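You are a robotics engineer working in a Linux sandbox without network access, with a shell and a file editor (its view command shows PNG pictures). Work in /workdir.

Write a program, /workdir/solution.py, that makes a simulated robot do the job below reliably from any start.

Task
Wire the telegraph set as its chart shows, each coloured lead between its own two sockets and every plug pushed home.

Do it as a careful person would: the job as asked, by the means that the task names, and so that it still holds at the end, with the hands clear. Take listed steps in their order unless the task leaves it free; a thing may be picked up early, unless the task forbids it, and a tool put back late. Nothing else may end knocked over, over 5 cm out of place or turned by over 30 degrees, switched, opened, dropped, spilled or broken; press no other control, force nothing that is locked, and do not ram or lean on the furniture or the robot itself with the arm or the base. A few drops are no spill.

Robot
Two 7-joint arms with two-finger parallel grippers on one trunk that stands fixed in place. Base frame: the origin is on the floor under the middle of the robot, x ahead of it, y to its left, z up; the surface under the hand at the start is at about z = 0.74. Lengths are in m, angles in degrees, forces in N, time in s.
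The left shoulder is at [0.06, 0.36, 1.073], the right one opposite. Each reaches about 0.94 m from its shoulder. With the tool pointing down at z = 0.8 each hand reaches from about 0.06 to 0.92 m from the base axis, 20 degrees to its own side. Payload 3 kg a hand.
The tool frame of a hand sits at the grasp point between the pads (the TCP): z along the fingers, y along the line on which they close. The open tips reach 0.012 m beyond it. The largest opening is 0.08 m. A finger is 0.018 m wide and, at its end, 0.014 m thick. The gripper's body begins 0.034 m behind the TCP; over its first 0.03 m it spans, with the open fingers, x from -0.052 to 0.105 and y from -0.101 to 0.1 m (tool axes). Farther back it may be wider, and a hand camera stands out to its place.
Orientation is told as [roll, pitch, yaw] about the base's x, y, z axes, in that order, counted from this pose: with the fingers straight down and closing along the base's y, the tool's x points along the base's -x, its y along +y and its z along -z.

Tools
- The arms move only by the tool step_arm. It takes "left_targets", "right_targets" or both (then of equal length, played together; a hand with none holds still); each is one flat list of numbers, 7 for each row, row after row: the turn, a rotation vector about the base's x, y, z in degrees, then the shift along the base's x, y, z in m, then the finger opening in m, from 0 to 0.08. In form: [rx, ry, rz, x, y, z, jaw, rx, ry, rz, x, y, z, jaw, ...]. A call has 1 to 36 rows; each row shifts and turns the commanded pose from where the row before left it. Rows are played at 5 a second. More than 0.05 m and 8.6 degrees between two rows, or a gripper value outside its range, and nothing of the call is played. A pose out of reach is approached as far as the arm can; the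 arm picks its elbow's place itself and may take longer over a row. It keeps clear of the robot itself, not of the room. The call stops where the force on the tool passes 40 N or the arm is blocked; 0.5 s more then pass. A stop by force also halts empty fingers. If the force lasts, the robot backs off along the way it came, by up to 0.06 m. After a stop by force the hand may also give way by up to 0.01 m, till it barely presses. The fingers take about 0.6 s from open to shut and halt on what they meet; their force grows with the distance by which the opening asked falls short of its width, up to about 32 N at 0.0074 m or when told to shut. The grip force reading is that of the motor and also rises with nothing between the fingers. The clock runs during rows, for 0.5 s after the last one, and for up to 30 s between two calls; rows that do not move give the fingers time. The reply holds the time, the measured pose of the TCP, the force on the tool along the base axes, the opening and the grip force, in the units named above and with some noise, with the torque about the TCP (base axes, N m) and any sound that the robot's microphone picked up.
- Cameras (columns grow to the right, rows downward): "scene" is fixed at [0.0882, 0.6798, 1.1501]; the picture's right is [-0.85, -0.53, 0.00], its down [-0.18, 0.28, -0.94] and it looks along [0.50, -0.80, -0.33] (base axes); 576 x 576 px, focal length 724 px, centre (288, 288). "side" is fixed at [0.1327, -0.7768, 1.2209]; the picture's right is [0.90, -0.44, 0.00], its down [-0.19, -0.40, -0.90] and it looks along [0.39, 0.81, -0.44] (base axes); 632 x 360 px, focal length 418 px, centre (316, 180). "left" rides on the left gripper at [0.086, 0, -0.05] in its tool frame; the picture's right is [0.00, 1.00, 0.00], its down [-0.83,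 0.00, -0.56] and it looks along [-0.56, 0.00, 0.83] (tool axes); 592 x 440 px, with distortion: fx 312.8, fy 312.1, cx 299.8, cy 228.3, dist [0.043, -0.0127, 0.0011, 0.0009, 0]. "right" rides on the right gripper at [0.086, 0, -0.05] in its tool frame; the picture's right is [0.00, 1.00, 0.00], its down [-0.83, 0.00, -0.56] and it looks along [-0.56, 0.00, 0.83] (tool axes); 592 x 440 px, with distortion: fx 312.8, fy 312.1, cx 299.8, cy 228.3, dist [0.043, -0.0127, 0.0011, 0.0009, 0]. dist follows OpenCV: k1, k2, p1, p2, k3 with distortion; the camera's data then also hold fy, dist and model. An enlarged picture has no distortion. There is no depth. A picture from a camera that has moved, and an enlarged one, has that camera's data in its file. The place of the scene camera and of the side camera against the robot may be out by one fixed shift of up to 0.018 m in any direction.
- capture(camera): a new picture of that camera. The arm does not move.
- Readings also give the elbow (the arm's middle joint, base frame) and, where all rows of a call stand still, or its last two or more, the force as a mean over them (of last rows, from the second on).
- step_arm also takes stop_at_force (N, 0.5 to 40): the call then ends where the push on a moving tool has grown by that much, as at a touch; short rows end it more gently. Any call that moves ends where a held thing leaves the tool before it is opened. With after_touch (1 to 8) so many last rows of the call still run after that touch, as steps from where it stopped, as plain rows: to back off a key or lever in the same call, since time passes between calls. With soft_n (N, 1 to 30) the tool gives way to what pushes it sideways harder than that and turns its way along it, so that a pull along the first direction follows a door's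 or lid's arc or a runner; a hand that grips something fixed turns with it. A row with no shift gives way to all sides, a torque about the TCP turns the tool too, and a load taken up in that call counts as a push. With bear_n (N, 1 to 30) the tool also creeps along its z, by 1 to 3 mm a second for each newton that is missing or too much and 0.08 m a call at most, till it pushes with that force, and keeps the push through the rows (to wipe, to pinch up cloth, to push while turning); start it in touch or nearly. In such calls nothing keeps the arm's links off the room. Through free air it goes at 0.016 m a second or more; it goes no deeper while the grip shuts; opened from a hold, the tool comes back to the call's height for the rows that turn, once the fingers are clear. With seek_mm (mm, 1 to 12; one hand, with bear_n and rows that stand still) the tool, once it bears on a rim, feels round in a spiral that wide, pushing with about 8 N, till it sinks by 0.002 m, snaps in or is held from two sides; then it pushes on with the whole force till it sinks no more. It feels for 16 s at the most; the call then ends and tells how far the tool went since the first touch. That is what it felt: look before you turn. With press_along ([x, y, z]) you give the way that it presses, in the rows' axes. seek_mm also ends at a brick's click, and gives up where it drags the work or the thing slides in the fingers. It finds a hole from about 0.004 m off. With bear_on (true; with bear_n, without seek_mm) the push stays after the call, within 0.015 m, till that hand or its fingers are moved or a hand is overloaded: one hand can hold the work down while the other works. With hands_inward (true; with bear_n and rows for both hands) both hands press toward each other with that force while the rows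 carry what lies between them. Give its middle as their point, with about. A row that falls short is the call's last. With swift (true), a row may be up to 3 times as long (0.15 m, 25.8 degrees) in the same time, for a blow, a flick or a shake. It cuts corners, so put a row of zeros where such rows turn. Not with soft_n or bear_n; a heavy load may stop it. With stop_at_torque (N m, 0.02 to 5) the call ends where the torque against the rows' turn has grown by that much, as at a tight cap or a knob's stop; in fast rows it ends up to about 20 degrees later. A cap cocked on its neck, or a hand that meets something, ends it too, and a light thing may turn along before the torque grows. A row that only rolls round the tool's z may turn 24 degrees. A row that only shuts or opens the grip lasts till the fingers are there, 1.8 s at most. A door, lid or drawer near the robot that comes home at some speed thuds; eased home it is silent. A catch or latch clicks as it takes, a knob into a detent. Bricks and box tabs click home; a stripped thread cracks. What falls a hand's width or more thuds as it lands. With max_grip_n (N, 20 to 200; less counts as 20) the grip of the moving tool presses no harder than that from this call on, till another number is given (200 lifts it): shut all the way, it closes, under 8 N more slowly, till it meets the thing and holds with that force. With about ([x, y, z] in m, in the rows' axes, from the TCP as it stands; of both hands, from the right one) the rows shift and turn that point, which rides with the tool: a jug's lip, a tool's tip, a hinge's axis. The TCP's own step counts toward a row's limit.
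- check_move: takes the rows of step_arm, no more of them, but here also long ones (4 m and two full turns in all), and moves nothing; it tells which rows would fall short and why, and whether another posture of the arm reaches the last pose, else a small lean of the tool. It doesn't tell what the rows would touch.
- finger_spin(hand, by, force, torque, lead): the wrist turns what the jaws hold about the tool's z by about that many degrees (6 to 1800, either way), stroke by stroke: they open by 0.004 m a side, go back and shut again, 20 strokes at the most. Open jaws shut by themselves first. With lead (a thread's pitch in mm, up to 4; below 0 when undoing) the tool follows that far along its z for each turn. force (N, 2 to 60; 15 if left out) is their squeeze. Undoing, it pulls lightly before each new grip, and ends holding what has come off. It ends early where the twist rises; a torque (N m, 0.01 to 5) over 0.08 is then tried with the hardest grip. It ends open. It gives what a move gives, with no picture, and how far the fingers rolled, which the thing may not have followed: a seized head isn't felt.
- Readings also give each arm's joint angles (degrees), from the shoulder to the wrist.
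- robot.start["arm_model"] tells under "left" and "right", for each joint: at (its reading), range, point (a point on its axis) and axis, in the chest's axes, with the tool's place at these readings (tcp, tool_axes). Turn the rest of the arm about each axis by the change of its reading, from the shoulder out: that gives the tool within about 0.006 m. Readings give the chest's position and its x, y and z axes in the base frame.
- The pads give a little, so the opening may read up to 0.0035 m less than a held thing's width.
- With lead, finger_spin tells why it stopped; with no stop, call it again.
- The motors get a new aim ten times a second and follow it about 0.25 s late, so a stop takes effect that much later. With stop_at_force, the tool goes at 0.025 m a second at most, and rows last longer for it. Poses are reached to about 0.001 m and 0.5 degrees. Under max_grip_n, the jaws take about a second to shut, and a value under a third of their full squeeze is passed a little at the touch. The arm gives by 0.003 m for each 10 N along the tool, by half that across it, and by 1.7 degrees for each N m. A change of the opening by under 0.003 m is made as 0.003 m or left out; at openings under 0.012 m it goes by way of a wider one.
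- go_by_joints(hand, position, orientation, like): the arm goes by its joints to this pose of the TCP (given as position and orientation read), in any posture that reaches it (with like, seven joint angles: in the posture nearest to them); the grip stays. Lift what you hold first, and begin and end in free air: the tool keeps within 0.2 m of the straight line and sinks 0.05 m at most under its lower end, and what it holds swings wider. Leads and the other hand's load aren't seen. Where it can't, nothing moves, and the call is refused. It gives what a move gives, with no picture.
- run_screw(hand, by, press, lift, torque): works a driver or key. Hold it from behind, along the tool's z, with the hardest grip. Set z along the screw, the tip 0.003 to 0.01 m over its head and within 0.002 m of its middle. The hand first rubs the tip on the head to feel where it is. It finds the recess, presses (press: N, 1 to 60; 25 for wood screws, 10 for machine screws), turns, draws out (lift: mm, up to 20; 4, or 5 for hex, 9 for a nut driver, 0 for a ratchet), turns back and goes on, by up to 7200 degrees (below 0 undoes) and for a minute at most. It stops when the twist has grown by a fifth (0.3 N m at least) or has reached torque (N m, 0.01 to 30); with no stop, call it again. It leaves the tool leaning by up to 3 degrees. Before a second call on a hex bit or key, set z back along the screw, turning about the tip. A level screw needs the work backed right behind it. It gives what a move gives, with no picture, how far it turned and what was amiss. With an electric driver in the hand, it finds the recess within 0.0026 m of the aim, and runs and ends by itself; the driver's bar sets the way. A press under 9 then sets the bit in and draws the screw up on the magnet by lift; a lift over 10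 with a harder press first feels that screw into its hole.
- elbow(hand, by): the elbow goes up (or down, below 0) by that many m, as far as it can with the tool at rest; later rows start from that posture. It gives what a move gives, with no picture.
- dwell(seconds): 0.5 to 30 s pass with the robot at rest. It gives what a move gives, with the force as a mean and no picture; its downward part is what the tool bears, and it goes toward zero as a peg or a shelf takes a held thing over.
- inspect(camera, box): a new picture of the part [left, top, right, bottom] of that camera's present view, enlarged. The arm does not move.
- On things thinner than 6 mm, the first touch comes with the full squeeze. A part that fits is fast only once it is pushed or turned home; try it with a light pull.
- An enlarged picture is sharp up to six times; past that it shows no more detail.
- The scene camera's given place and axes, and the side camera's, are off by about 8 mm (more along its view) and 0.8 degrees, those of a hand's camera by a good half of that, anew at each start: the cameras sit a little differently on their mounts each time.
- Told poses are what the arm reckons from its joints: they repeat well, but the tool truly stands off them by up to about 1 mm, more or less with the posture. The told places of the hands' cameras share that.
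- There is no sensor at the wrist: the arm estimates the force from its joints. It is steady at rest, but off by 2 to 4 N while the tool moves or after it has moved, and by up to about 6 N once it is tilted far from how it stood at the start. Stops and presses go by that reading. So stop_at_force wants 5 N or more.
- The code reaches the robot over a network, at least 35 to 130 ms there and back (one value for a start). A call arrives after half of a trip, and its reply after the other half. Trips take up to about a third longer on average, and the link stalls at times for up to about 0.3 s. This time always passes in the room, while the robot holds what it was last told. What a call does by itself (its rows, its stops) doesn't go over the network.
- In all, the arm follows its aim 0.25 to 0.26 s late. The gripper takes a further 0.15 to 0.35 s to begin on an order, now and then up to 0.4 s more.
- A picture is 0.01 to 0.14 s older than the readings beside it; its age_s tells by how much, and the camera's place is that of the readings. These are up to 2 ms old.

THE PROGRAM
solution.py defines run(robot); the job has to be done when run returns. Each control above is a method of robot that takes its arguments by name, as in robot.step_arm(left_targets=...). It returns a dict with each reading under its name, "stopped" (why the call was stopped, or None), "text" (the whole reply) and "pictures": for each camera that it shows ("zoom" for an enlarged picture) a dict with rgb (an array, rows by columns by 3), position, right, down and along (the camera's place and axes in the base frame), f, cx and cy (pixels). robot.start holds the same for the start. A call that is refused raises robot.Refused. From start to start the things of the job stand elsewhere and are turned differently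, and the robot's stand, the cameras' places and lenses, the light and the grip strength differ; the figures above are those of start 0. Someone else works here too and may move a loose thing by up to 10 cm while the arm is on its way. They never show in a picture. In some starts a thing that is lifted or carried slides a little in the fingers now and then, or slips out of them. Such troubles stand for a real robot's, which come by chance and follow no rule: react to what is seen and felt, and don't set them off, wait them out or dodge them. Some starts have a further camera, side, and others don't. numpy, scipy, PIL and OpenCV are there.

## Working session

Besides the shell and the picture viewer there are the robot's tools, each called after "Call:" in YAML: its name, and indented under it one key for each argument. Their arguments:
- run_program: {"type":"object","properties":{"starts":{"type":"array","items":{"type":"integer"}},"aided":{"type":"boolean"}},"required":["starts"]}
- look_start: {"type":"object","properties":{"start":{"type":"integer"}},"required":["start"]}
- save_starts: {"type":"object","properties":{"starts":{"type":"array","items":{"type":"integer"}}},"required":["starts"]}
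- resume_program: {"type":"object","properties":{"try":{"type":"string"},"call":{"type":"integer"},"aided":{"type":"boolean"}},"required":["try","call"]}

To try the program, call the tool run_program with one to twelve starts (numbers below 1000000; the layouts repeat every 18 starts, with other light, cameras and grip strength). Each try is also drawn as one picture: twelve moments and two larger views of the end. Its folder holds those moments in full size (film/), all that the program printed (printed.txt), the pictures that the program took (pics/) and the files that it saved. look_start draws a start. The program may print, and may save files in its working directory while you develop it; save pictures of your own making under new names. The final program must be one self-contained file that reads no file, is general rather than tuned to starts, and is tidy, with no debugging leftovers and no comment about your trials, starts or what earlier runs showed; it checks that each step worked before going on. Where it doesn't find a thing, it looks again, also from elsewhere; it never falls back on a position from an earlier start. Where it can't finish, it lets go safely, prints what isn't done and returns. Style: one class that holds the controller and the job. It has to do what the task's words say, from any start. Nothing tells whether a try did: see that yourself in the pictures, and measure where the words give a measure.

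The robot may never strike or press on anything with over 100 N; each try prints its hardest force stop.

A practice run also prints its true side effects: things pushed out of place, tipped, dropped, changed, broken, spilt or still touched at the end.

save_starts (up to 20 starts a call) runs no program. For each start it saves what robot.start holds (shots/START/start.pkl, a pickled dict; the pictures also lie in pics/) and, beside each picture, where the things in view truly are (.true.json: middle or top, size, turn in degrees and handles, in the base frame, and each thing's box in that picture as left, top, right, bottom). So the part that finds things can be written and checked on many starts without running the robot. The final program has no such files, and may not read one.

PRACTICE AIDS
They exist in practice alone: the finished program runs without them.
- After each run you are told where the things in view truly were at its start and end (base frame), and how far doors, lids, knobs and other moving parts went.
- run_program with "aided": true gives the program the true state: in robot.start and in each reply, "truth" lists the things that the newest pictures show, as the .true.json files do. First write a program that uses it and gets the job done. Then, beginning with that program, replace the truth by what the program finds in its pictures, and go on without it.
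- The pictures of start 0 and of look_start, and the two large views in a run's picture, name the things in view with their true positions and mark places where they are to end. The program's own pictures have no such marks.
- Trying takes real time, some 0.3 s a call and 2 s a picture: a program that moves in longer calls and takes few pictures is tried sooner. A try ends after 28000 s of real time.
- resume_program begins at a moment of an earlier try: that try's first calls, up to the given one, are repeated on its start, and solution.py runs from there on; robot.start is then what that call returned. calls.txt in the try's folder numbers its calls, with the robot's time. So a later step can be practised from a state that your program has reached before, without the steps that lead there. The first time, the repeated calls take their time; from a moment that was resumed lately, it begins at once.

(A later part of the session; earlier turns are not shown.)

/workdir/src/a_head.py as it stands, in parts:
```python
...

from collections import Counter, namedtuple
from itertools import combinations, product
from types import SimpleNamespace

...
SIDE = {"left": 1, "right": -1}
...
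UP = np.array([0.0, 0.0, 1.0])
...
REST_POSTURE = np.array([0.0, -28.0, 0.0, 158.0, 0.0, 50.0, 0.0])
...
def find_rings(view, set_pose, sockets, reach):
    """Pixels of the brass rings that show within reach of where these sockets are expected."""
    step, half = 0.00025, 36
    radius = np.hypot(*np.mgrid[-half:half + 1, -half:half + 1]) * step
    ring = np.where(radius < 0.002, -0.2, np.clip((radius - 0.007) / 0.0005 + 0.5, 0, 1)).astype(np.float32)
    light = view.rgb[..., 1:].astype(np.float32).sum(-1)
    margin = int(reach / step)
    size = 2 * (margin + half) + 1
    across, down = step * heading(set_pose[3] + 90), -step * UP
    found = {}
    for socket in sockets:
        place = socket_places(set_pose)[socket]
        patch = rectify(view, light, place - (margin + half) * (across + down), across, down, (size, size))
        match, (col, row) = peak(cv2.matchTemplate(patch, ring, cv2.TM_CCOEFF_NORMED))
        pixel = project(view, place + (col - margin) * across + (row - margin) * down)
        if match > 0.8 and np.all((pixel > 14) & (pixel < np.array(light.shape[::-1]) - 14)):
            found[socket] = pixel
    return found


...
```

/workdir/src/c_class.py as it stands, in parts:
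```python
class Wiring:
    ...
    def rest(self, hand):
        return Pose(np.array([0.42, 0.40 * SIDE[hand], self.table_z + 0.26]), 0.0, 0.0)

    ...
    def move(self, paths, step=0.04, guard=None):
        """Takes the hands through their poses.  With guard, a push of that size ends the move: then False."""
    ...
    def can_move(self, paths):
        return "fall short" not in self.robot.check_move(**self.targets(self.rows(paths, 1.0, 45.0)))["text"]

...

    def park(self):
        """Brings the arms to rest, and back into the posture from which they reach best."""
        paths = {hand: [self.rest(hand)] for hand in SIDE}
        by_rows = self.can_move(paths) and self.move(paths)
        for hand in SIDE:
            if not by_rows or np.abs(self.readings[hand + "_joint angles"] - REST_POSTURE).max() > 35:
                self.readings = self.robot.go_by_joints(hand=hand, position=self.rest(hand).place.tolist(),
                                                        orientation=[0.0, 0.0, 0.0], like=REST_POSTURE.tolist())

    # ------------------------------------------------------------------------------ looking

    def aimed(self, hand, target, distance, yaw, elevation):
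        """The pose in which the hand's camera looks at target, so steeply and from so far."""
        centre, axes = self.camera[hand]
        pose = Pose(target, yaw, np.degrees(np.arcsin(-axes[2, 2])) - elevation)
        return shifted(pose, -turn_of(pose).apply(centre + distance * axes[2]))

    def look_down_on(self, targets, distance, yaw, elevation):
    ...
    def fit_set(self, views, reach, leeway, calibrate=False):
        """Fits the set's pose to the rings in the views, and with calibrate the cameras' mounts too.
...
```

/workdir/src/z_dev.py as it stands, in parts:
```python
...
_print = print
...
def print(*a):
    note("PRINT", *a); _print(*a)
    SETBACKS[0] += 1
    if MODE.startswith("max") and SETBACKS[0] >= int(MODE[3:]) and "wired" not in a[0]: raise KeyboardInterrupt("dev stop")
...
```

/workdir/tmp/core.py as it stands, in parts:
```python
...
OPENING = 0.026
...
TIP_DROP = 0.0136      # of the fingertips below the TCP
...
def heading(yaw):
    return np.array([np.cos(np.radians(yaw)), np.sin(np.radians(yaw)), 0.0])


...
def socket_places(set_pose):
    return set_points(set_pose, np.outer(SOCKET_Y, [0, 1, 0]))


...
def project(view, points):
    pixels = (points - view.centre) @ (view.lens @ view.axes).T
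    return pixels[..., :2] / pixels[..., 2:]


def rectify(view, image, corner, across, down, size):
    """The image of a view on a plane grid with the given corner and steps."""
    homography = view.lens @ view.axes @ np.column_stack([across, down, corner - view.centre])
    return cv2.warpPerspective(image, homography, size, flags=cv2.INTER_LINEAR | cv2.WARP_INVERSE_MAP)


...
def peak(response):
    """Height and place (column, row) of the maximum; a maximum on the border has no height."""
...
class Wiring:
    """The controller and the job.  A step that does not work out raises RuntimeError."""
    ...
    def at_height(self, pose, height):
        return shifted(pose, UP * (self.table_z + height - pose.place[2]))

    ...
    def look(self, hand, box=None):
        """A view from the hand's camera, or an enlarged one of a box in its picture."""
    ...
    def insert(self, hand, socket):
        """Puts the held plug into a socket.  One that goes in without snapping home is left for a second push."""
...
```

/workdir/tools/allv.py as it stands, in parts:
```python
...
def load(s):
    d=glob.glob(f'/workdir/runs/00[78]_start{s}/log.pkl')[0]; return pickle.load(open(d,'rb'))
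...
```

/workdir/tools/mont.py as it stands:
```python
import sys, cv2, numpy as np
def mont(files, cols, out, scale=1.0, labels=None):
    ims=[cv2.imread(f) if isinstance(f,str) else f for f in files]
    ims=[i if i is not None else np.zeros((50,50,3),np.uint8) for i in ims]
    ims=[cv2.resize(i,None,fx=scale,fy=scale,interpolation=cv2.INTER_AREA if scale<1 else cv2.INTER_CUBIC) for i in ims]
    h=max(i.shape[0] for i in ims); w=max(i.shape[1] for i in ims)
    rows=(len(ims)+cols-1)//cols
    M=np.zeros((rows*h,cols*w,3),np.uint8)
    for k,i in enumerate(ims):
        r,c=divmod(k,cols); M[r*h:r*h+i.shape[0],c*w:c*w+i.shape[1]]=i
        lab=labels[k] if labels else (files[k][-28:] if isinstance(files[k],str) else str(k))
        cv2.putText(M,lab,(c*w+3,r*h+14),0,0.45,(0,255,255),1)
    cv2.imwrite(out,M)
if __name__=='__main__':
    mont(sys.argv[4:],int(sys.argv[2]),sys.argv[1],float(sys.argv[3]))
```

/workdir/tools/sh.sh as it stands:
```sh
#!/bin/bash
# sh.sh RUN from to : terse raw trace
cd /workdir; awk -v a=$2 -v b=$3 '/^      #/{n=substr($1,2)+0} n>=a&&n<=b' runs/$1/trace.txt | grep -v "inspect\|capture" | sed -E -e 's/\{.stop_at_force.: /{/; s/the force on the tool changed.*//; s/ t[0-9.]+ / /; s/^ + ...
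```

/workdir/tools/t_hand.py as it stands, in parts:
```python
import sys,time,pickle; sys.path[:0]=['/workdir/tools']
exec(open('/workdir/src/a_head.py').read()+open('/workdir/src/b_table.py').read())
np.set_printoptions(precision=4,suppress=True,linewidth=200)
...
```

```bash
cd /workdir && cat > tools/touches.py <<'EOF'
import glob,re,numpy as np,sys
alld=[]
for f in sorted(glob.glob('/workdir/runs/042_*/trace.txt')+glob.glob('/workdir/runs/055_*/trace.txt')):
    T={'l':[],'r':[]}; tz=None
    for l in open(f):
        m=re.match(r'mount .*\} (0\.7\d+) ',l)
        if m and tz is None: tz=float(re.search(r'\} (0\.7\d+) \{',l).group(1))
        m=re.search(r"\{'stop_at_force': 6\} ([lr]) \[(.*?)\] \[(.*?)\] F\[.*?\] o([\d.]+) stopped",l)
        if m and float(m.group(4))>0.02:
            z=float(m.group(2).split(',')[2]); p=float(m.group(3).split(',')[1])
            if z<0.765 and -13.5<p<-10.5: T[m.group(1)].append((z-tz-0.0136)*1000)
    print(f.split('/')[-2],round(tz,4),*[f"{h}:"+' '.join(f'{x:.1f}' for x in T[h]) for h in T],sep='  ')
EOF
python3 tools/touches.py
```

```text
042_start200  0.7396  l:0.9 0.8 0.5 0.4 0.4 0.8  r:0.9 1.0 0.7 0.6 0.9
042_start201  0.7396  l:0.8 0.9 0.8 0.8 1.1 0.6 0.8  r:0.7 0.7 0.9 0.8 0.6 0.8
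042_start202  0.74  l:0.2 0.2 0.3 0.4 0.1  r:-0.5 0.8 -0.4 0.5 -0.2 0.9 -0.0 0.5 0.9
042_start203  0.7398  l:0.8 0.7 0.8 0.7 0.8  r:0.3 4.0 3.5 0.5 0.6 0.5 0.6
042_start204  0.7402  l:1.1 1.1 -0.1 1.1  r:-0.0 -0.2 -0.0 0.1 -0.1 -0.2 -0.0
042_start205  0.7396  l:0.8 0.6 0.8 0.8 0.7 0.7  r:1.4 1.3 4.9 0.7 0.7
042_start206  0.7391  l:1.1 1.3 1.3 1.4 1.4  r:1.4 1.1 1.3 1.2 1.3
042_start207  0.7391  l:0.9 4.1 1.0 1.2 1.3  r:1.3 1.2 1.1 1.3 1.3
042_start208  0.7403  l:0.1 3.3 -0.1 0.1 -0.1  r:3.7 0.5 0.3 0.2
042_start209  0.7392  l:1.2 1.2 1.0 1.3  r:1.3 4.9 1.2 1.2 1.3 1.4
042_start210  0.7389  l:1.1 1.1 1.2 1.3 1.2 1.0  r:1.1 0.9 2.7 0.5 0.7 1.0
042_start211  0.7394  l:0.9 0.9 1.2 0.9 0.9  r:0.8 1.2 0.8 1.0
055_start300  0.7395  l:0.5 -0.2 0.5 0.4  r:0.7 0.7 1.2 1.2 0.8 1.1
055_start301  0.7398  l:0.8 0.6 0.6 0.6 0.8  r:0.5 0.4 0.6 0.7
055_start302  0.7391  l:1.3 1.3 1.3 1.0 1.4 1.2  r:1.2 1.1 1.2 1.2 1.3
055_start303  0.7396  l:0.6 1.0 1.1 0.9  r:0.9 0.9 0.8 0.8 0.7 1.2 1.1 0.7
055_start304  0.7388  l:1.1 1.5 1.3 0.9  r:1.4 1.4 1.3 1.2 1.4
055_start305  0.7403  l:0.1 0.2 0.1 0.1 -0.0 -0.0 -0.2  r:-0.3 0.4 0.4 -0.1 0.8
055_start306  0.7396  l:0.6 0.8 0.6 0.7 0.7 0.5  r:0.7 1.1 4.8 1.1 1.0 0.6
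055_start307  0.7389  l:1.8 1.4 1.4 1.6 1.6 1.6  r:1.3 1.3 1.4 1.5
055_start308  0.7389  l:1.2 1.2 1.1 1.1 1.4  r:1.9 1.1 1.7 1.3 1.5
055_start309  0.7393  l:1.2 1.1 1.0 1.0 1.1  r:1.4 1.3 1.3 1.5 0.9 1.3
055_start310  0.7391  l:0.9 1.5 1.4 1.6 1.2  r:2.2 0.6 1.9 0.9 2.0
055_start311  0.7389  l:1.5 1.1 1.5 1.4 1.4 1.2  r:1.9 5.2 5.0 1.7 1.7 1.4
```

```bash
cd /workdir && python3 - <<'EOF'
import pickle,numpy as np
log=pickle.load(open('runs/055_start311/log.pkl','rb'))
for i in range(297,302):
    n,k,r=log[i]; print(i,n,r['text'][:700].replace('\n',' | ') if n=='check_move' else (r['left_position'],r['left_joint angles'],r['right_position'],r['right_joint angles']))
    if n=='check_move' and i==299: print({h:np.reshape(v,(-1,7)).round(3).tolist() for h,v in k.items()})
log=pickle.load(open('runs/055_start302/log.pkl','rb'))
for i in (208,213,217,219,220):
    n,k,r=log[i]; print(i,n,r['left_joint angles'],r['right_joint angles'])
EOF
grep -c go_by_joints runs/042_*/trace.txt runs/055_*/trace.txt | tr '\n' ' '; echo; tools/sh.sh 055_start306 385 402 170 | sed -E 's/stopped in row.*//' | tail -22
```

```text
297 step_arm ([0.5204, 0.0913, 0.9194], [147.7, -16.7, -118.6, 135.6, -40.0, 30.8, 56.2], [0.6328, -0.1977, 0.7825], [-125.3, -42.0, 145.2, 118.9, 48.7, 22.8, -12.0])
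298 step_arm ([0.5207, 0.0912, 0.9191], [147.8, -16.8, -118.7, 135.6, -40.1, 30.8, 56.2], [0.6252, -0.1967, 0.919], [-108.4, -26.7, 125.0, 124.4, 32.1, 34.0, -0.7])
299 check_move left hand would fall short: row 3 (row 3: joint 1, 2 at its end (1 is at the shoulder); short by 0.017 m and 0.0 degrees; no clear posture reaches the last pose from here; it does with the tool turned by [-15.0, 1.0, -3.0] degrees about the base axes)
{'left_targets': [[-0.0, -0.0, 0.009, -0.012, -0.149, -0.0, 0.0], [0.0, 0.0, 0.0, 0.082, 0.023, -0.075, 0.0], [0.0, 0.0, 0.0, 0.058, -0.034, -0.06, 0.0]], 'right_targets': [[0.244, 10.099, 3.881, -0.265, -0.403, 0.1, 0.026], [0.0, 0.0, 0.0, 0.0, 0.0, 0.0, 0.026], [0.0, 0.0, 0.0, 0.0, 0.0, 0.0, 0.026]]}
300 step_arm ([0.5207, 0.0912, 0.9191], [147.8, -16.8, -118.7, 135.6, -40.1, 30.8, 56.2], [0.6252, -0.1968, 0.9189], [-108.5, -26.7, 125.0, 124.4, 32.1, 34.0, -0.7])
301 step_arm ([0.5206, 0.0912, 0.9189], [147.9, -16.8, -118.7, 135.6, -40.2, 30.8, 56.3], [0.3601, -0.6002, 1.0194], [-67.4, -28.2, 28.4, 152.0, 16.5, 54.3, -51.5])
208 step_arm [1.8, 25.4, 39.3, 118.9, -51.9, 33.8, 73.6] [-149.6, 57.4, 116.8, 148.4, -51.2, 74.6, 1.7]
213 step_arm [-18.6, -12.6, 32.5, 132.9, 10.8, 76.3, 7.8] [-98.2, 15.4, 122.8, 130.3, -5.0, 74.6, 29.6]
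217 step_arm [-25.3, -28.9, 19.5, 157.4, 12.2, 50.7, -16.0] [-131.8, 45.0, 125.3, 155.0, -40.8, 62.0, 25.1]
219 step_arm [-25.3, -28.9, 19.5, 157.4, 12.1, 50.7, -15.8] [-131.7, 45.0, 125.5, 154.9, -40.7, 62.2, 25.2]
220 go_by_joints [-25.3, -28.8, 19.6, 157.3, 12.1, 50.7, -15.8] [-3.2, -27.3, -3.3, 157.5, -2.1, 49.9, -4.6]
runs/042_start200/trace.txt:8 runs/042_start201/trace.txt:9 runs/042_start202/trace.txt:13 runs/042_start203/trace.txt:9 runs/042_start204/trace.txt:7 runs/042_start205/trace.txt:8 runs/042_start206/trace.txt:7 runs/042_start207/trace.txt:8 runs/042_start208/trace.txt:7 runs/042_start209/trace.txt:6 runs/042_start210/trace.txt:7 runs/042_start211/trace.txt:6 runs/055_start300/trace.txt:8 runs/055_start301/trace.txt:6 runs/055_start302/trace.txt:6 runs/055_start303/trace.txt:5 runs/055_start304/trace.txt:8 runs/055_start305/trace.txt:10 runs/055_start306/trace.txt:7 runs/055_start307/trace.txt:9 runs/055_start308/trace.txt:8 runs/055_start309/trace.txt:7 runs/055_start310/trace.txt:9 runs/055_start311/trace.txt:8 
< fit_set ([ 0.5528 -0.1182  0.7739  6.932   0.024 ], ((6))) 0.0s
< aim_at [ 0.5729 -0.283   0.7739] 0.1s
< fit_held_plug ([ 0.0163  0.0003 -0.0111], -11.77, 1.134) 0.8s
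#387 {10} r [0.537, -0.2878, 0.7813] [-0.1, -11.7, 6.9] F[-1.1, 0.1, 0.6] o0.0127 
#388 {10} r [0.5369, -0.2877, 0.7813] [-0.1, -11.7, 7.0] F[-1.0, 0.2, 0.4] o0.0127 
#389 {9} r [0.5459, -0.2864, 0.7812] [0.3, -11.9, 6.9] F[-2.9, 0.1, -0.6] o0.0127 
#390  r [0.5472, -0.2864, 0.7813] [0.3, -11.9, 6.8] F[-3.6, -0.5, 0.0] o0.0127 
#391  r [0.5487, -0.2862, 0.7815] [0.3, -11.9, 6.8] F[-3.7, -0.3, 0.2] o0.0127 
#392  r [0.5504, -0.286, 0.7813] [0.3, -11.9, 6.8] F[-4.5, -0.5, 0.7] o0.0127 
#393  r [0.5514, -0.2862, 0.7813] [0.3, -11.9, 6.8] F[-6.2, -1.1, 1.6] o0.0127 
#394  r [0.5518, -0.2861, 0.7813] [0.3, -11.8, 6.8] F[-8.3, -2.6, 1.7] o0.0127 
#395  r [0.5526, -0.2861, 0.7815] [0.3, -11.8, 6.8] F[-9.9, -2.1, 1.9] o0.0127 
#396  r [0.5544, -0.2858, 0.7816] [0.3, -11.8, 6.9] F[-9.6, -2.1, 1.2] o0.0127 
#397  r [0.5559, -0.2855, 0.7815] [0.3, -11.8, 6.9] F[-10.5, -2.2, 2.1] o0.0127  heard: snap
#398  r [0.5562, -0.2855, 0.7815] [0.3, -11.6, 6.9] F[-11.0, -2.0, 0.6] o0.0127 
#399  r [0.5562, -0.2855, 0.7815] [0.3, -11.8, 6.9] F[-4.6, -0.5, -1.3] o0.0127 
< push_home (True, -0.001032, 9.72) 0.0s
#400  r [0.5582, -0.2861, 0.7823] [0.3, -11.8, 6.9] F[-0.6, -0.1, 0.1] o0.0257 
#401  r [0.5472, -0.2869, 0.9183] [0.1, -11.6, 7.0] F[-0.1, -0.1, 0.4] o0.0257 
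> insert (left, 3)
```

```bash
cd /workdir && tools/sh.sh 055_start306 402 412 170 | sed -E 's/stopped in row.*//' | head -12; grep -n "capture" runs/055_start306/trace.txt | awk -F'#' '{split($2,a," "); if(a[1]>401&&a[1]<410) print $2}'; cat tools/pic.py | head -20
```

```text
#403  l [0.4756, -0.061, 0.8439] [0.1, -12.0, 6.8] F[-0.2, -2.0, -0.2] o0.0127 r [0.3597, -0.6006, 1.0194] [-0.2, -0.3, -0.1] F[-0.4, -1.0, 0.6] o0.0257 
< fit_set ([ 0.5526 -0.118   0.7736  6.9197  0.0261], (())) 0.0s
#405  l [0.4824, -0.1189, 0.8435] [0.2, -12.0, 6.8] F[-2.0, -0.8, -0.8] o0.0127 
< fit_set ([ 0.5526 -0.118   0.7736  6.9197  0.0261], (())) 0.0s
! aim_at RuntimeError('KEY 2 is not to be seen')
! insert RuntimeError('KEY 2 is not to be seen')
! wire RuntimeError('KEY 2 is not to be seen')
PRINT setback: KEY 2 is not to be seen
#407  l [0.4714, -0.121, 0.9189] [-0.3, -11.9, 6.8] F[-0.5, 0.4, -0.7] o0.0127 
> put_plug_down (left)
#408  r [0.3602, -0.5998, 1.019] [0.1, 0.2, 0.0] F[0.5, -0.9, -0.1] o0.0257 
< course ([ 0.3471 -0.1559  0.7996], 76.92, 12) ([ 0.3471 -0.1559  0.7996], 76.92, 12) cost [1.06, 1.12, 1.14] 820
404 capture {'camera': 'left'}
406 capture {'camera': 'left'}
# montage of logged pictures by call number: pic.py cols scale run:idx ...
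import sys; sys.path.insert(0,'/workdir/tools')
import pickle, cv2
from mont import mont
ims=[];labs=[]
for a in sys.argv[3:]:
    run,*ks=a.split(':'); log=pickle.load(open(f'/workdir/runs/{run}/log.pkl','rb'))
    for k in ks:
        p=list(log[int(k)][2]['pictures'].values())[0]
        ims.append(cv2.imdecode(p['rgb'],1)[...,::-1].copy()); labs.append(f'{run} #{k}')
mont(ims,int(sys.argv[1]),'/workdir/tmp/m.png',float(sys.argv[2]),labs)
```

```bash
cd /workdir && python3 tools/pic.py 2 1.0 055_start306:404:406
```

```text
(no output)
```

View /workdir/tmp/m.png

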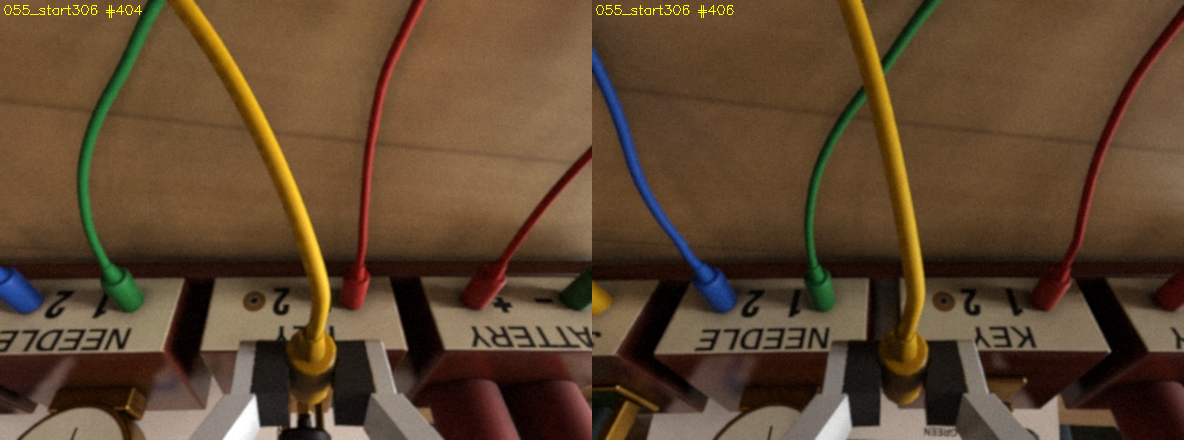

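```bash
cd /workdir && python3 tools/build.py final && cat > tools/ringset.py <<'EOF'
# collects rectified patches round every socket in the pictures that fit_set used -> tmp/rings.pkl
import sys,glob,re,pickle,os,types; sys.path.insert(0,'/workdir')
import numpy as np, cv2, solution as S
out=[]
for f in sorted(glob.glob('/workdir/runs/042_*/trace.txt')+glob.glob('/workdir/runs/055_*/trace.txt')+glob.glob('/workdir/runs/03[34]_*/trace.txt')):
    d=os.path.dirname(f); run=os.path.basename(d)
    if not os.path.exists(d+'/snaps.pkl'): continue
    log=pickle.load(open(d+'/log.pkl','rb')); sn=pickle.load(open(d+'/snaps.pkl','rb')); st=pickle.loads(sn[max(sn)])
    if st['wanted'] is None: continue
    job=S.Wiring.__new__(S.Wiring); vars(job).update(st)
    caps=[]; plugged=set(); ctx='cal'; sock=None
    for l in open(f):
        m=re.match(r"\s+#(\d+) capture \{'camera': '(\w+)'",l)
        if m: caps.append((int(m.group(1)),m.group(2)))
        elif re.match(r'\s+#\d+ t',l) and ctx!='cal': caps=[]
        if l.startswith('> check_set'): ctx='check'; caps=[]
        m=re.match(r'> insert \((\w+), (\d)',l)
        if m: ctx='aim'; sock=int(m.group(2))
        if 'heard: snap' in l and sock is not None: plugged.add(sock)
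        m=re.match(r'< fit_set \(\[(.*?)\]',l)
        if m and ctx!='cal':
            pose=np.array(m.group(1).split(),float)
            for n,hand in caps:
                p=dict(log[n][2]['pictures'][hand]); p['rgb']=cv2.imdecode(p['rgb'],1)
                job.robot=types.SimpleNamespace(capture=lambda **k:{'pictures':{hand:p}}); v=job.look(hand)
                step=0.00025; a,dn=step*S.heading(pose[3]+90),-step*S.UP
                for s,place in enumerate(S.socket_places(pose)):
                    px=S.project(v,place)
                    if np.all((px>20)&(px<np.array([592,440])-20)):
                        out.append(dict(run=run,n=n,ctx=ctx,s=s,target=ctx=='aim' and s==sock,plugged=s in plugged,colour=st['wanted'][s],px=px,patch=S.rectify(v,v.rgb,place-64*(a+dn),a,dn,(129,129))))
            caps=[]
pickle.dump(out,open('/workdir/tmp/rings.pkl','wb')); print(len(out))
EOF
time python3 tools/ringset.py && cat > tools/ringscore.py <<'EOF'
import sys,pickle; sys.path[:0]=['/workdir','/workdir/tools']
import numpy as np, cv2, solution as S
from mont import mont
D=pickle.load(open('/workdir/tmp/rings.pkl','rb'))
step,half=0.00025,36
radius=np.hypot(*np.mgrid[-half:half+1,-half:half+1])*step
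ring=np.where(radius<0.002,-0.2,np.clip((radius-0.007)/0.0005+0.5,0,1)).astype(np.float32)
def score(d,t=ring): return S.peak(cv2.matchTemplate(d['patch'][...,1:].astype(np.float32).sum(-1),t,cv2.TM_CCOEFF_NORMED))
if __name__=='__main__':
    for d in D: d['m'],d['at']=score(d)
    for name,sel in (('aim target',[d for d in D if d['target']]),('check free',[d for d in D if d['ctx']=='check' and not d['plugged']]),('plugged',[d for d in D if d['plugged']])):
        print(name,len(sel),np.percentile([d['m'] for d in sel],[0,1,5,25,50,75,95,99,100]).round(2))
    A=sorted([d for d in D if d['target']],key=lambda d:d['m'])[:20]; P=sorted([d for d in D if d['plugged']],key=lambda d:-d['m'])[:20]
    mont([d['patch'][...,::-1].copy() for d in A+P],10,'/workdir/tmp/m.png',1.0,[f"{d['run'][9:]}:{d['n']} {d['m']:.2f}" for d in A+P])
EOF
python3 tools/ringscore.py
```

```text
Traceback (most recent call last):
  File "/workdir/tools/ringset.py", line 8, in <module>
    log=pickle.load(open(d+'/log.pkl','rb')); sn=pickle.load(open(d+'/snaps.pkl','rb')); st=pickle.loads(sn[max(sn)])
                                                                                                            ~~~^^^^
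ValueError: max() iterable argument is empty

real	0m4.921s
user	0m3.934s
sys	0m0.785s
python3.13: can't open file '/workdir/tools/ringscore.py': [Errno 2] No such file or directory
```

View /workdir/tmp/m.png

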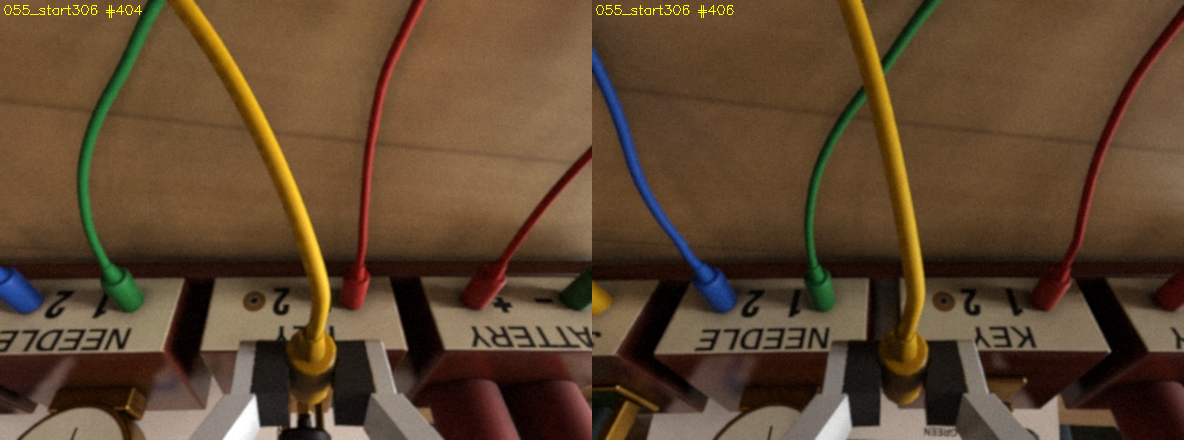

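```bash
cd /workdir && sed -i "s|sn=pickle.load(open(d+'/snaps.pkl','rb')); st=pickle.loads(sn\[max(sn)\])|sn=pickle.load(open(d+'/snaps.pkl','rb'))\n    if not sn: continue\n    st=pickle.loads(sn[max(sn)])|" tools/ringset.py && time python3 tools/ringset.py; cat > tools/ringscore.py <<'EOF'
import sys,pickle; sys.path[:0]=['/workdir','/workdir/tools']
import numpy as np, cv2, solution as S
from mont import mont
D=pickle.load(open('/workdir/tmp/rings.pkl','rb'))
step,half=0.00025,36
radius=np.hypot(*np.mgrid[-half:half+1,-half:half+1])*step
ring=np.where(radius<0.002,-0.2,np.clip((radius-0.007)/0.0005+0.5,0,1)).astype(np.float32)
def score(d,t=ring): return S.peak(cv2.matchTemplate(d['patch'][...,1:].astype(np.float32).sum(-1),t,cv2.TM_CCOEFF_NORMED))
if __name__=='__main__':
    for d in D: d['m'],d['at']=score(d)
    for name,sel in (('aim target',[d for d in D if d['target']]),('check free',[d for d in D if d['ctx']=='check' and not d['plugged']]),('plugged',[d for d in D if d['plugged']])):
        print(name,len(sel),np.percentile([d['m'] for d in sel],[0,1,5,25,50,75,95,99,100]).round(2))
    A=sorted([d for d in D if d['target']],key=lambda d:d['m'])[:20]; P=sorted([d for d in D if d['plugged']],key=lambda d:-d['m'])[:20]
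    mont([d['patch'][...,::-1].copy() for d in A+P],10,'/workdir/tmp/m.png',1.0,[f"{d['run'][9:]}:{d['n']} {d['m']:.2f}" for d in A+P])
EOF
python3 tools/ringscore.py
```

```text
4635
aim target 299 [0.51 0.78 0.88 0.93 0.96 0.97 0.97 0.98 0.98]
check free 1891 [0.66 0.85 0.89 0.93 0.95 0.96 0.96 0.97 0.97]
plugged 1883 [0.   0.   0.   0.54 0.61 0.65 0.69 0.72 0.76]
real	0m11.898s
user	0m9.384s
sys	0m2.016s
```

View /workdir/tmp/m.png

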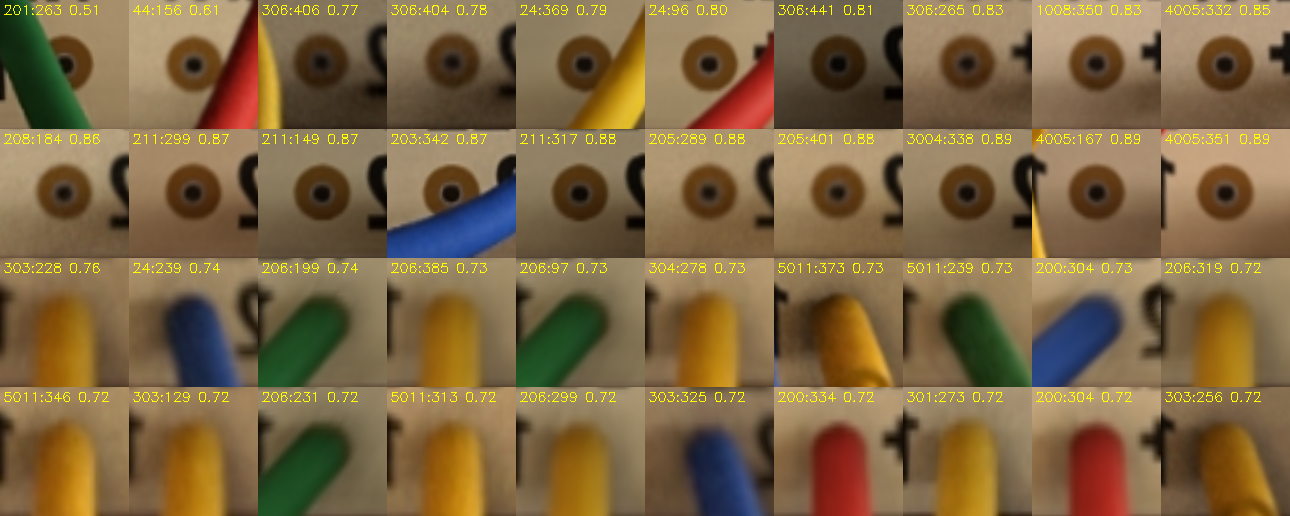

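```bash
cd /workdir && cat > tools/ringtry.py <<'EOF'
import sys,pickle; sys.path[:0]=['/workdir','/workdir/tools']
import numpy as np, cv2, solution as S
from ringscore import D,radius,ring
cv2.setNumThreads(1)
def L(d): return np.log(d['patch'].astype(np.float32)+6)
def tmpl(hole,mid=0.0): return np.where(radius<0.002,hole,np.where(radius<0.003,mid,np.clip((radius-0.007)/0.0005+0.5,0,1))).astype(np.float32)
def hp(x,s): return x-cv2.GaussianBlur(x,(0,0),s)
def rowflat(x): return x-np.percentile(x,75,axis=1,keepdims=True).astype(np.float32)
def close(x,k): return x-cv2.morphologyEx(x,cv2.MORPH_CLOSE,np.ones((k,k),np.uint8))
V={
 'now':(lambda d:d['patch'][...,1:].astype(np.float32).sum(-1),ring),
 'log':(lambda d:L(d)[...,1:].sum(-1),ring),
 'logB':(lambda d:L(d)[...,2],tmpl(0,0)),
 'logB mid':(lambda d:L(d)[...,2],tmpl(0,0.3)),
 'B-.5R':(lambda d:L(d)@np.float32([-.5,0,1]),tmpl(0.3,0.4)),
 'B-.3R':(lambda d:L(d)@np.float32([-.3,0,1]),tmpl(0.1,0.4)),
 'B-.7R':(lambda d:L(d)@np.float32([-.7,0,1]),tmpl(0.6,0.6)),
 'B-R':(lambda d:L(d)@np.float32([-1,0,1]),tmpl(1,0.8)),
 'close log':(lambda d:close(L(d)[...,1:].sum(-1),65),tmpl(-0.4,0)),
 'close logB':(lambda d:close(L(d)[...,2],65),tmpl(0,0.2)),
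}
A=[d for d in D if d['target']]; F=[d for d in D if d['ctx']=='check' and not d['plugged']]; P=[d for d in D if d['plugged']]
if __name__=='__main__':
  for name,(f,t) in V.items():
    r=lambda sel:[S.peak(cv2.matchTemplate(f(d),t,cv2.TM_CCOEFF_NORMED)) for d in sel]
    a,fr,p=r(A),r(F),r(P); off=np.array([x[1]-28 for x in fr])*0.25
    print(f'{name:11s} aim',np.sort([x[0] for x in a])[:9].round(2),'free',np.percentile([x[0] for x in fr],[0.2,1,5,50]).round(2),'plug',np.percentile([x[0] for x in p],[99,100]).round(2),'off',np.median(off,0).round(2),np.percentile(np.abs(off),90,axis=0).round(2))
EOF
time python3 tools/ringtry.py
```

```text
now         aim [0.51 0.61 0.77 0.78 0.79 0.8  0.81 0.83 0.83] free [0.77 0.85 0.89 0.95] plug [0.72 0.76] off [0.01 0.02] [0.41 0.53]
log         aim [0.45 0.46 0.69 0.75 0.81 0.82 0.84 0.85 0.86] free [0.81 0.87 0.89 0.92] plug [0.74 0.76] off [ 0.01 -0.  ] [0.42 0.52]
logB        aim [0.46 0.5  0.51 0.78 0.81 0.82 0.82 0.85 0.85] free [0.82 0.86 0.88 0.91] plug [0.74 0.75] off [ 0.01 -0.04] [0.41 0.53]
logB mid    aim [0.47 0.51 0.52 0.79 0.81 0.82 0.83 0.86 0.87] free [0.79 0.84 0.86 0.9 ] plug [0.73 0.75] off [ 0.01 -0.03] [0.42 0.53]
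B-.5R       aim [0.39 0.48 0.55 0.68 0.74 0.84 0.85 0.87 0.87] free [0.79 0.81 0.84 0.89] plug [0.71 0.73] off [ 0.01 -0.08] [0.42 0.55]
B-.3R       aim [0.45 0.49 0.54 0.74 0.77 0.84 0.84 0.87 0.87] free [0.79 0.83 0.85 0.9 ] plug [0.72 0.75] off [ 0.01 -0.05] [0.42 0.54]
B-.7R       aim [0.34 0.48 0.51 0.61 0.72 0.85 0.85 0.85 0.87] free [0.74 0.76 0.79 0.85] plug [0.68 0.7 ] off [ 0.01 -0.1 ] [0.42 0.56]
B-R         aim [0.28 0.39 0.48 0.49 0.68 0.83 0.85 0.86 0.86] free [0.67 0.69 0.73 0.81] plug [0.62 0.64] off [ 0.02 -0.12] [0.43 0.58]
close log   aim [0.49 0.52 0.72 0.78 0.86 0.92 0.93 0.93 0.93] free [0.9  0.9  0.91 0.94] plug [0.79 0.84] off [ 0.01 -0.17] [0.42 0.64]
close logB  aim [0.48 0.56 0.57 0.81 0.81 0.91 0.91 0.91 0.91] free [0.86 0.87 0.88 0.91] plug [0.81 0.85] off [ 0.01 -0.2 ] [0.42 0.66]
real	0m40.835s
user	0m40.275s
sys	0m0.181s
```

```bash
cd /workdir && cat > tools/ringtry2.py <<'EOF'
import sys,pickle; sys.path[:0]=['/workdir','/workdir/tools']
import numpy as np, cv2, solution as S
from ringtry import *
def GB(d): return d['patch'][...,1:].astype(np.float32).sum(-1)+4
def ratio(x,k): return x/cv2.morphologyEx(x,cv2.MORPH_CLOSE,np.ones(k,np.uint8))
def ratiob(x,k,s): return x/cv2.blur(cv2.morphologyEx(x,cv2.MORPH_CLOSE,np.ones(k,np.uint8)),(s,s))
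def ratiod(x,k): return x/cv2.blur(cv2.dilate(x,np.ones(k,np.uint8)),k[::-1])
V={
 'ratio65':(lambda d:ratio(GB(d),(65,65)),ring),
 'ratio1x65':(lambda d:ratio(GB(d),(1,65)),ring),
 'ratio1x81':(lambda d:ratio(GB(d),(1,81)),ring),
 'ratio5x73':(lambda d:ratio(GB(d),(5,73)),ring),
 'rowq':(lambda d:GB(d)/np.percentile(GB(d),80,axis=1,keepdims=True).astype(np.float32),ring),
 'rowmax':(lambda d:GB(d)/GB(d).max(1,keepdims=True),ring),
}
for name,(f,t) in V.items():
    r=lambda sel:[S.peak(cv2.matchTemplate(f(d),t,cv2.TM_CCOEFF_NORMED)) for d in sel]
    a,fr,p=r(A),r(F),r(P); off=np.array([x[1]-28 for x in fr])*0.25; oa=np.array([x[1]-28 for x in a if x[0]>0.85])*0.25
    print(f'{name:11s} aim',np.sort([x[0] for x in a])[:9].round(2),'free',np.percentile([x[0] for x in fr],[0.2,1,5,50]).round(2),'plug',np.percentile([x[0] for x in p],[99,100]).round(2),'off',np.median(off,0).round(2),np.percentile(np.abs(off),90,axis=0).round(2),np.median(oa,0).round(2),np.abs(oa).max(0).round(2))
EOF
python3 tools/ringtry2.py
```

```text
ratio65     aim [0.51 0.63 0.81 0.82 0.88 0.95 0.96 0.96 0.96] free [0.92 0.93 0.94 0.96] plug [0.78 0.82] off [ 0.01 -0.2 ] [0.41 0.66] [-0.   -0.12] [0.4  0.97]
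ratio1x65   aim [0.47 0.49 0.76 0.86 0.86 0.95 0.96 0.96 0.96] free [0.92 0.93 0.94 0.96] plug [0.79 0.83] off [ 0.01 -0.22] [0.42 0.69] [ 0.   -0.13] [0.42 0.97]
ratio1x81   aim [0.4  0.46 0.81 0.85 0.89 0.94 0.96 0.96 0.96] free [0.92 0.93 0.94 0.96] plug [0.81 0.85] off [ 0.01 -0.22] [0.42 0.69] [ 0.   -0.13] [0.41 0.98]
ratio5x73   aim [0.45 0.48 0.78 0.85 0.88 0.94 0.96 0.96 0.96] free [0.92 0.93 0.94 0.96] plug [0.8  0.84] off [ 0.01 -0.22] [0.42 0.69] [ 0.   -0.13] [0.42 0.98]
rowq        aim [0.51 0.64 0.81 0.83 0.87 0.92 0.94 0.94 0.94] free [0.9  0.92 0.93 0.96] plug [0.8  0.82] off [ 0.01 -0.18] [0.41 0.61] [-0.  -0.1] [0.36 0.65]
rowmax      aim [0.51 0.63 0.74 0.78 0.81 0.87 0.88 0.9  0.92] free [0.89 0.92 0.93 0.96] plug [0.78 0.81] off [ 0.01 -0.17] [0.42 0.6 ] [-0.  -0.1] [0.34 0.56]
```

```bash
cd /workdir && cp -r src tmp/src_055 && cp solution.py tmp/old_solution.py && python3 - <<'EOF'
import re
p='/workdir/src/a_head.py'; s=open(p).read()
s=s.replace('''    light = view.rgb[..., 1:].astype(np.float32).sum(-1)
    margin = int(reach / step)''','''    light = view.rgb[..., 1:].astype(np.float32).sum(-1) + 4
    margin = int(reach / step)''')
s=s.replace('''        match, (col, row) = peak(cv2.matchTemplate(patch, ring, cv2.TM_CCOEFF_NORMED))
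        pixel = project(view, place + (col - margin) * across + (row - margin) * down)
        if match > 0.8 and''','''        shading = cv2.morphologyEx(patch, cv2.MORPH_CLOSE, np.ones((65, 65), np.uint8))
        match, (col, row) = peak(cv2.matchTemplate(patch / np.maximum(shading, 1), ring, cv2.TM_CCOEFF_NORMED))
        pixel = project(view, place + (col - margin) * across + (row - margin) * down)
        if match > 0.87 and''')
open(p,'w').write(s)
p='/workdir/src/c_class.py'; s=open(p).read()
old=s[s.index('    def park(self):'):s.index('    # ------------------------------------------------------------------------------ looking')]
new='''    def unwind(self, hand):
        """Takes an arm by its joints into the posture from which it reaches best, if there is a way to that."""
        for lift in (0.0, 0.02, 0.04, 0.08):
            with suppress(self.robot.Refused):
                self.readings = self.robot.go_by_joints(hand=hand, like=REST_POSTURE.tolist(), orientation=[0.0] * 3,
                                                        position=(self.rest(hand).place + lift * UP).tolist())
                return

    def park(self):
        """Brings the arms to rest."""
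        paths = {hand: [self.rest(hand)] for hand in SIDE}
        by_rows = self.can_move(paths) and self.move(paths)
        for hand in SIDE:
            if not by_rows or np.abs(self.readings[hand + "_joint angles"] - REST_POSTURE).max() > 35:
                self.unwind(hand)

'''
s=s.replace(old,new); open(p,'w').write(s)
p='/workdir/src/a_head.py'; s=open(p).read()
s=s.replace("from collections import Counter, namedtuple\n","from collections import Counter, namedtuple\nfrom contextlib import suppress\n"); open(p,'w').write(s)
EOF
python3 tools/build.py final && cat > tools/calcmp.py <<'EOF'
import sys,glob,re,pickle,os,types; sys.path[:0]=['/workdir','/workdir/tmp']
import numpy as np, cv2, solution as N, old_solution as O, multiprocessing as mp
cv2.setNumThreads(1)
def one(f):
    d=os.path.dirname(f); sn=pickle.load(open(d+'/snaps.pkl','rb'))
    if not sn: return ''
    log=pickle.load(open(d+'/log.pkl','rb')); st=pickle.loads(sn[max(sn)]); caps=[]
    for l in open(f):
        m=re.match(r"\s+#(\d+) capture \{'camera': '(\w+)'",l)
        if m: caps.append((int(m.group(1)),m.group(2)))
        m=re.match(r'< search_set \(.*?, \[(.*?)\]',l)
        if m: pose=np.array(m.group(1).split(),float); caps=[]
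        if l.startswith('< fit_set'): break
    res=[]
    for S in (O,N):
        job=S.Wiring.__new__(S.Wiring); vars(job).update(st); job.seated=set(); job.mount={h:np.zeros(6) for h in S.SIDE}; job.set_pose=pose; views=[]
        for n,hand in caps:
            p=dict(log[n][2]['pictures'][hand]); p['rgb']=cv2.imdecode(p['rgb'],1)
            job.robot=types.SimpleNamespace(capture=lambda **k:{'pictures':{hand:p}}); views.append(job.look(hand))
        c=[]
        for reach in (0.024,0.024,0.006):
            job.set_pose,rings=job.fit_set(views,reach,[0.03,0.03,0.01,3.0,0.5],calibrate=True); c.append(sum(map(len,rings)))
        res.append((c,job.set_pose,np.concatenate(list(job.mount.values()))))
    o,n=res
    return f"{os.path.basename(d)[9:]:5s} {o[0]} {n[0]} z {o[1][2]:.4f} {n[1][2]:.4f} d {((n[1]-o[1])[:2]*1e3).round(1)} mount {np.abs((n[2]-o[2]).reshape(4,3)[::2]).max()*1e3:.2f}mm {np.abs((n[2]-o[2]).reshape(4,3)[1::2]).max()*57.3:.2f}deg"
if __name__=='__main__':
    fs=sorted(glob.glob('/workdir/runs/042_*/trace.txt')+glob.glob('/workdir/runs/055_*/trace.txt')+glob.glob('/workdir/runs/033_*/trace.txt'))
    for r in mp.Pool(2).map(one,fs): print(r)
EOF
time python3 tools/calcmp.py
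```

```text
1008  [56, 56, 56] [54, 54, 54] z 0.7734 0.7734 d [0. 0.] mount 0.09mm 0.02deg
2002  [52, 56, 56] [52, 56, 56] z 0.7733 0.7734 d [ 0. -0.] mount 0.17mm 0.04deg
21    [54, 55, 55] [54, 54, 54] z 0.7736 0.7737 d [ 0. -0.] mount 0.16mm 0.04deg
23    [56, 56, 56] [55, 55, 55] z 0.7735 0.7735 d [0. 0.] mount 0.28mm 0.07deg
24    [53, 55, 55] [52, 54, 54] z 0.7733 0.7734 d [0. 0.] mount 0.13mm 0.04deg
3004  [56, 56, 56] [54, 55, 56] z 0.7747 0.7749 d [0. 0.] mount 0.16mm 0.04deg
35    [53, 56, 56] [53, 56, 56] z 0.7729 0.7730 d [0. 0.] mount 0.12mm 0.03deg
37    [55, 56, 56] [55, 56, 56] z 0.7735 0.7737 d [0. 0.] mount 0.19mm 0.04deg
38    [56, 56, 56] [56, 56, 56] z 0.7737 0.7738 d [0. 0.] mount 0.14mm 0.04deg
4005  [52, 55, 55] [52, 54, 54] z 0.7717 0.7718 d [0. 0.] mount 0.11mm 0.03deg
44    [56, 56, 56] [55, 55, 55] z 0.7739 0.7740 d [ 0. -0.] mount 0.15mm 0.04deg
5011  [52, 55, 55] [52, 54, 54] z 0.7743 0.7744 d [0. 0.] mount 0.20mm 0.06deg
200   [53, 56, 56] [53, 56, 56] z 0.7739 0.7740 d [0. 0.] mount 0.13mm 0.02deg
201   [56, 56, 56] [56, 56, 56] z 0.7739 0.7740 d [0. 0.] mount 0.14mm 0.03deg
202   [56, 56, 56] [54, 54, 54] z 0.7742 0.7743 d [0. 0.] mount 0.20mm 0.05deg
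203   [52, 55, 55] [52, 55, 54] z 0.7740 0.7741 d [ 0. -0.] mount 0.16mm 0.04deg
204   [53, 56, 56] [52, 54, 54] z 0.7753 0.7754 d [0. 0.] mount 0.16mm 0.04deg
205   [55, 56, 56] [53, 55, 55] z 0.7742 0.7743 d [ 0. -0.] mount 0.18mm 0.05deg
206   [54, 56, 56] [55, 56, 56] z 0.7739 0.7739 d [0. 0.] mount 0.14mm 0.04deg
207   [56, 56, 56] [56, 56, 56] z 0.7736 0.7736 d [0. 0.] mount 0.13mm 0.03deg
208   [56, 56, 56] [55, 55, 55] z 0.7749 0.7750 d [0. 0.] mount 0.13mm 0.04deg
209   [56, 56, 56] [56, 56, 56] z 0.7732 0.7732 d [0. 0.] mount 0.10mm 0.03deg
210   [54, 56, 56] [54, 56, 56] z 0.7732 0.7733 d [0. 0.] mount 0.11mm 0.03deg
211   [53, 56, 56] [53, 56, 56] z 0.7739 0.7740 d [ 0. -0.] mount 0.13mm 0.04deg
300   [56, 56, 56] [56, 56, 56] z 0.7739 0.7740 d [0. 0.] mount 0.11mm 0.03deg
301   [50, 56, 56] [50, 56, 56] z 0.7738 0.7739 d [0. 0.] mount 0.13mm 0.04deg
302   [55, 56, 56] [55, 56, 56] z 0.7731 0.7732 d [ 0. -0.] mount 0.11mm 0.02deg
303   [55, 56, 56] [54, 55, 55] z 0.7737 0.7738 d [0. 0.] mount 0.18mm 0.05deg
304   [49, 56, 56] [49, 56, 56] z 0.7733 0.7733 d [ 0. -0.] mount 0.13mm 0.03deg
305   [33, 51, 54] [32, 49, 53] z 0.7745 0.7745 d [ 0. -0.] mount 0.08mm 0.03deg
306   [55, 55, 55] [54, 54, 54] z 0.7737 0.7738 d [ 0. -0.] mount 0.10mm 0.03deg
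307   [52, 55, 55] [52, 55, 55] z 0.7734 0.7734 d [ 0. -0.] mount 0.11mm 0.03deg
308   [54, 56, 56] [53, 54, 54] z 0.7733 0.7734 d [0. 0.] mount 0.16mm 0.04deg
309   [56, 56, 56] [54, 55, 55] z 0.7738 0.7738 d [ 0. -0.] mount 0.15mm 0.04deg
310   [56, 56, 56] [56, 56, 56] z 0.7734 0.7735 d [0. 0.] mount 0.15mm 0.04deg
311   [56, 55, 55] [55, 55, 55] z 0.7731 0.7732 d [0. 0.] mount 0.10mm 0.02deg
real	1m57.379s
user	3m47.220s
sys	0m1.135s
```

```bash
cd /workdir && cat > tmp/exp_touch.py <<'EOF'
def experiment(job, rec):
    hand = "right"; base = job.pose(hand); rng = np.random.default_rng(1); count = Counter()
    job.opening = dict.fromkeys(SIDE, OPENING)
    for k in range(360):
        step = (0.001, 0.0004)[k % 2]
        pose = base._replace(place=base.place + [*rng.uniform(-0.0004, 0.0004, 2), 0], tilt=12.0)
        job.move({hand: [job.at_height(pose, TIP_DROP + rng.uniform(0.003, 0.005))]})
        job.move({hand: [job.at_height(pose, TIP_DROP - 0.005)]}, step=step, guard=6)
        hard = "passed its limit" in (job.readings["stopped"] or "")
        count[step, hard] += 1
    _print(count)
EOF
python3 tools/build.py full 042_start211:122 tmp/exp_touch.py; sed -n 120,125p runs/042_start211/calls.txt | cut -c1-120
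```

```text
state [ 0.5625 -0.1124  0.7739  2.7371 -0.1943] {1, 2} {1, 2}
120 159.4 s inspect
121 160.8 s step_arm
122 163.4 s step_arm
123 165.6 s step_arm
124 166.4 s step_arm
125 167.8 s step_arm
```

Call:
resume_program:
  try: "042_start211"
  call: 122

```text
start 211: the program ran to its end; ended at 1385 s after 720 calls; force stops 9, the hardest at 40 N; side effects: tg yellow a is still touched; picture: runs/056_start211/film.png
truly, at the start (base frame, m): red lead middle [0.447, -0.02, 0.743]; red plug middle [0.454, 0.218, 0.747], turned -2.0 degrees; red plug middle [0.421, -0.255, 0.747], turned 168.0 degrees; yellow lead middle [0.351, 0.027, 0.743]; yellow plug middle [0.344, 0.265, 0.747], turned 1.0 degrees; yellow plug middle [0.394, -0.204, 0.747], turned -160.0 degrees; blue lead middle [0.437, -0.12, 0.743]; blue plug middle [0.41, 0.116, 0.747], turned 8.0 degrees; blue plug middle [0.476, -0.352, 0.747], turned -172.0 degrees; green lead middle [0.325, -0.099, 0.743]; green plug middle [0.301, 0.138, 0.747], turned 6.0 degrees; green plug middle [0.348, -0.336, 0.747], turned -174.0 degrees; telegraph set middle [0.625, -0.11, 0.813], turned -87.0 degrees; new wheel middle [0.48, -0.535, 0.772], turned -90.0 degrees; wheel stand middle [0.52, -0.535, 0.756], turned -90.0 degrees; wiring chart middle [0.827, -0.045, 0.873], turned -90.0 degrees
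truly, at the end (base frame, m): red lead middle [0.421, 0.023, 0.756]; red plug middle [0.544, 0.053, 0.774], turned -88.0 degrees; red plug middle [0.547, -0.019, 0.774], turned -87.0 degrees; yellow lead middle [0.351, 0.027, 0.743]; yellow plug middle [0.342, 0.265, 0.747], turned 3.0 degrees; yellow plug middle [0.393, -0.205, 0.747], turned -161.0 degrees; blue lead middle [0.437, -0.12, 0.743]; blue plug middle [0.41, 0.116, 0.747], turned 8.0 degrees; blue plug middle [0.477, -0.352, 0.747], turned -172.0 degrees; green lead middle [0.325, -0.099, 0.743]; green plug middle [0.301, 0.138, 0.747], turned 6.0 degrees; green plug middle [0.348, -0.336, 0.747], turned -174.0 degrees; knurled nut middle [0.355, 0.37, 0.747], turned -90.0 degrees; swivel mirror middle [0.444, 0.415, 0.784], turned -75.0 degrees; optics block middle [0.5, 0.415, 0.757], turned -90.0 degrees; black eyepiece middle [0.5, 0.415, 0.77], turned -90.0 degrees
Counter({(0.001, False): 176, (0.0004, False): 175, (0.0004, True): 5, (0.001, True): 4})
steps:
```

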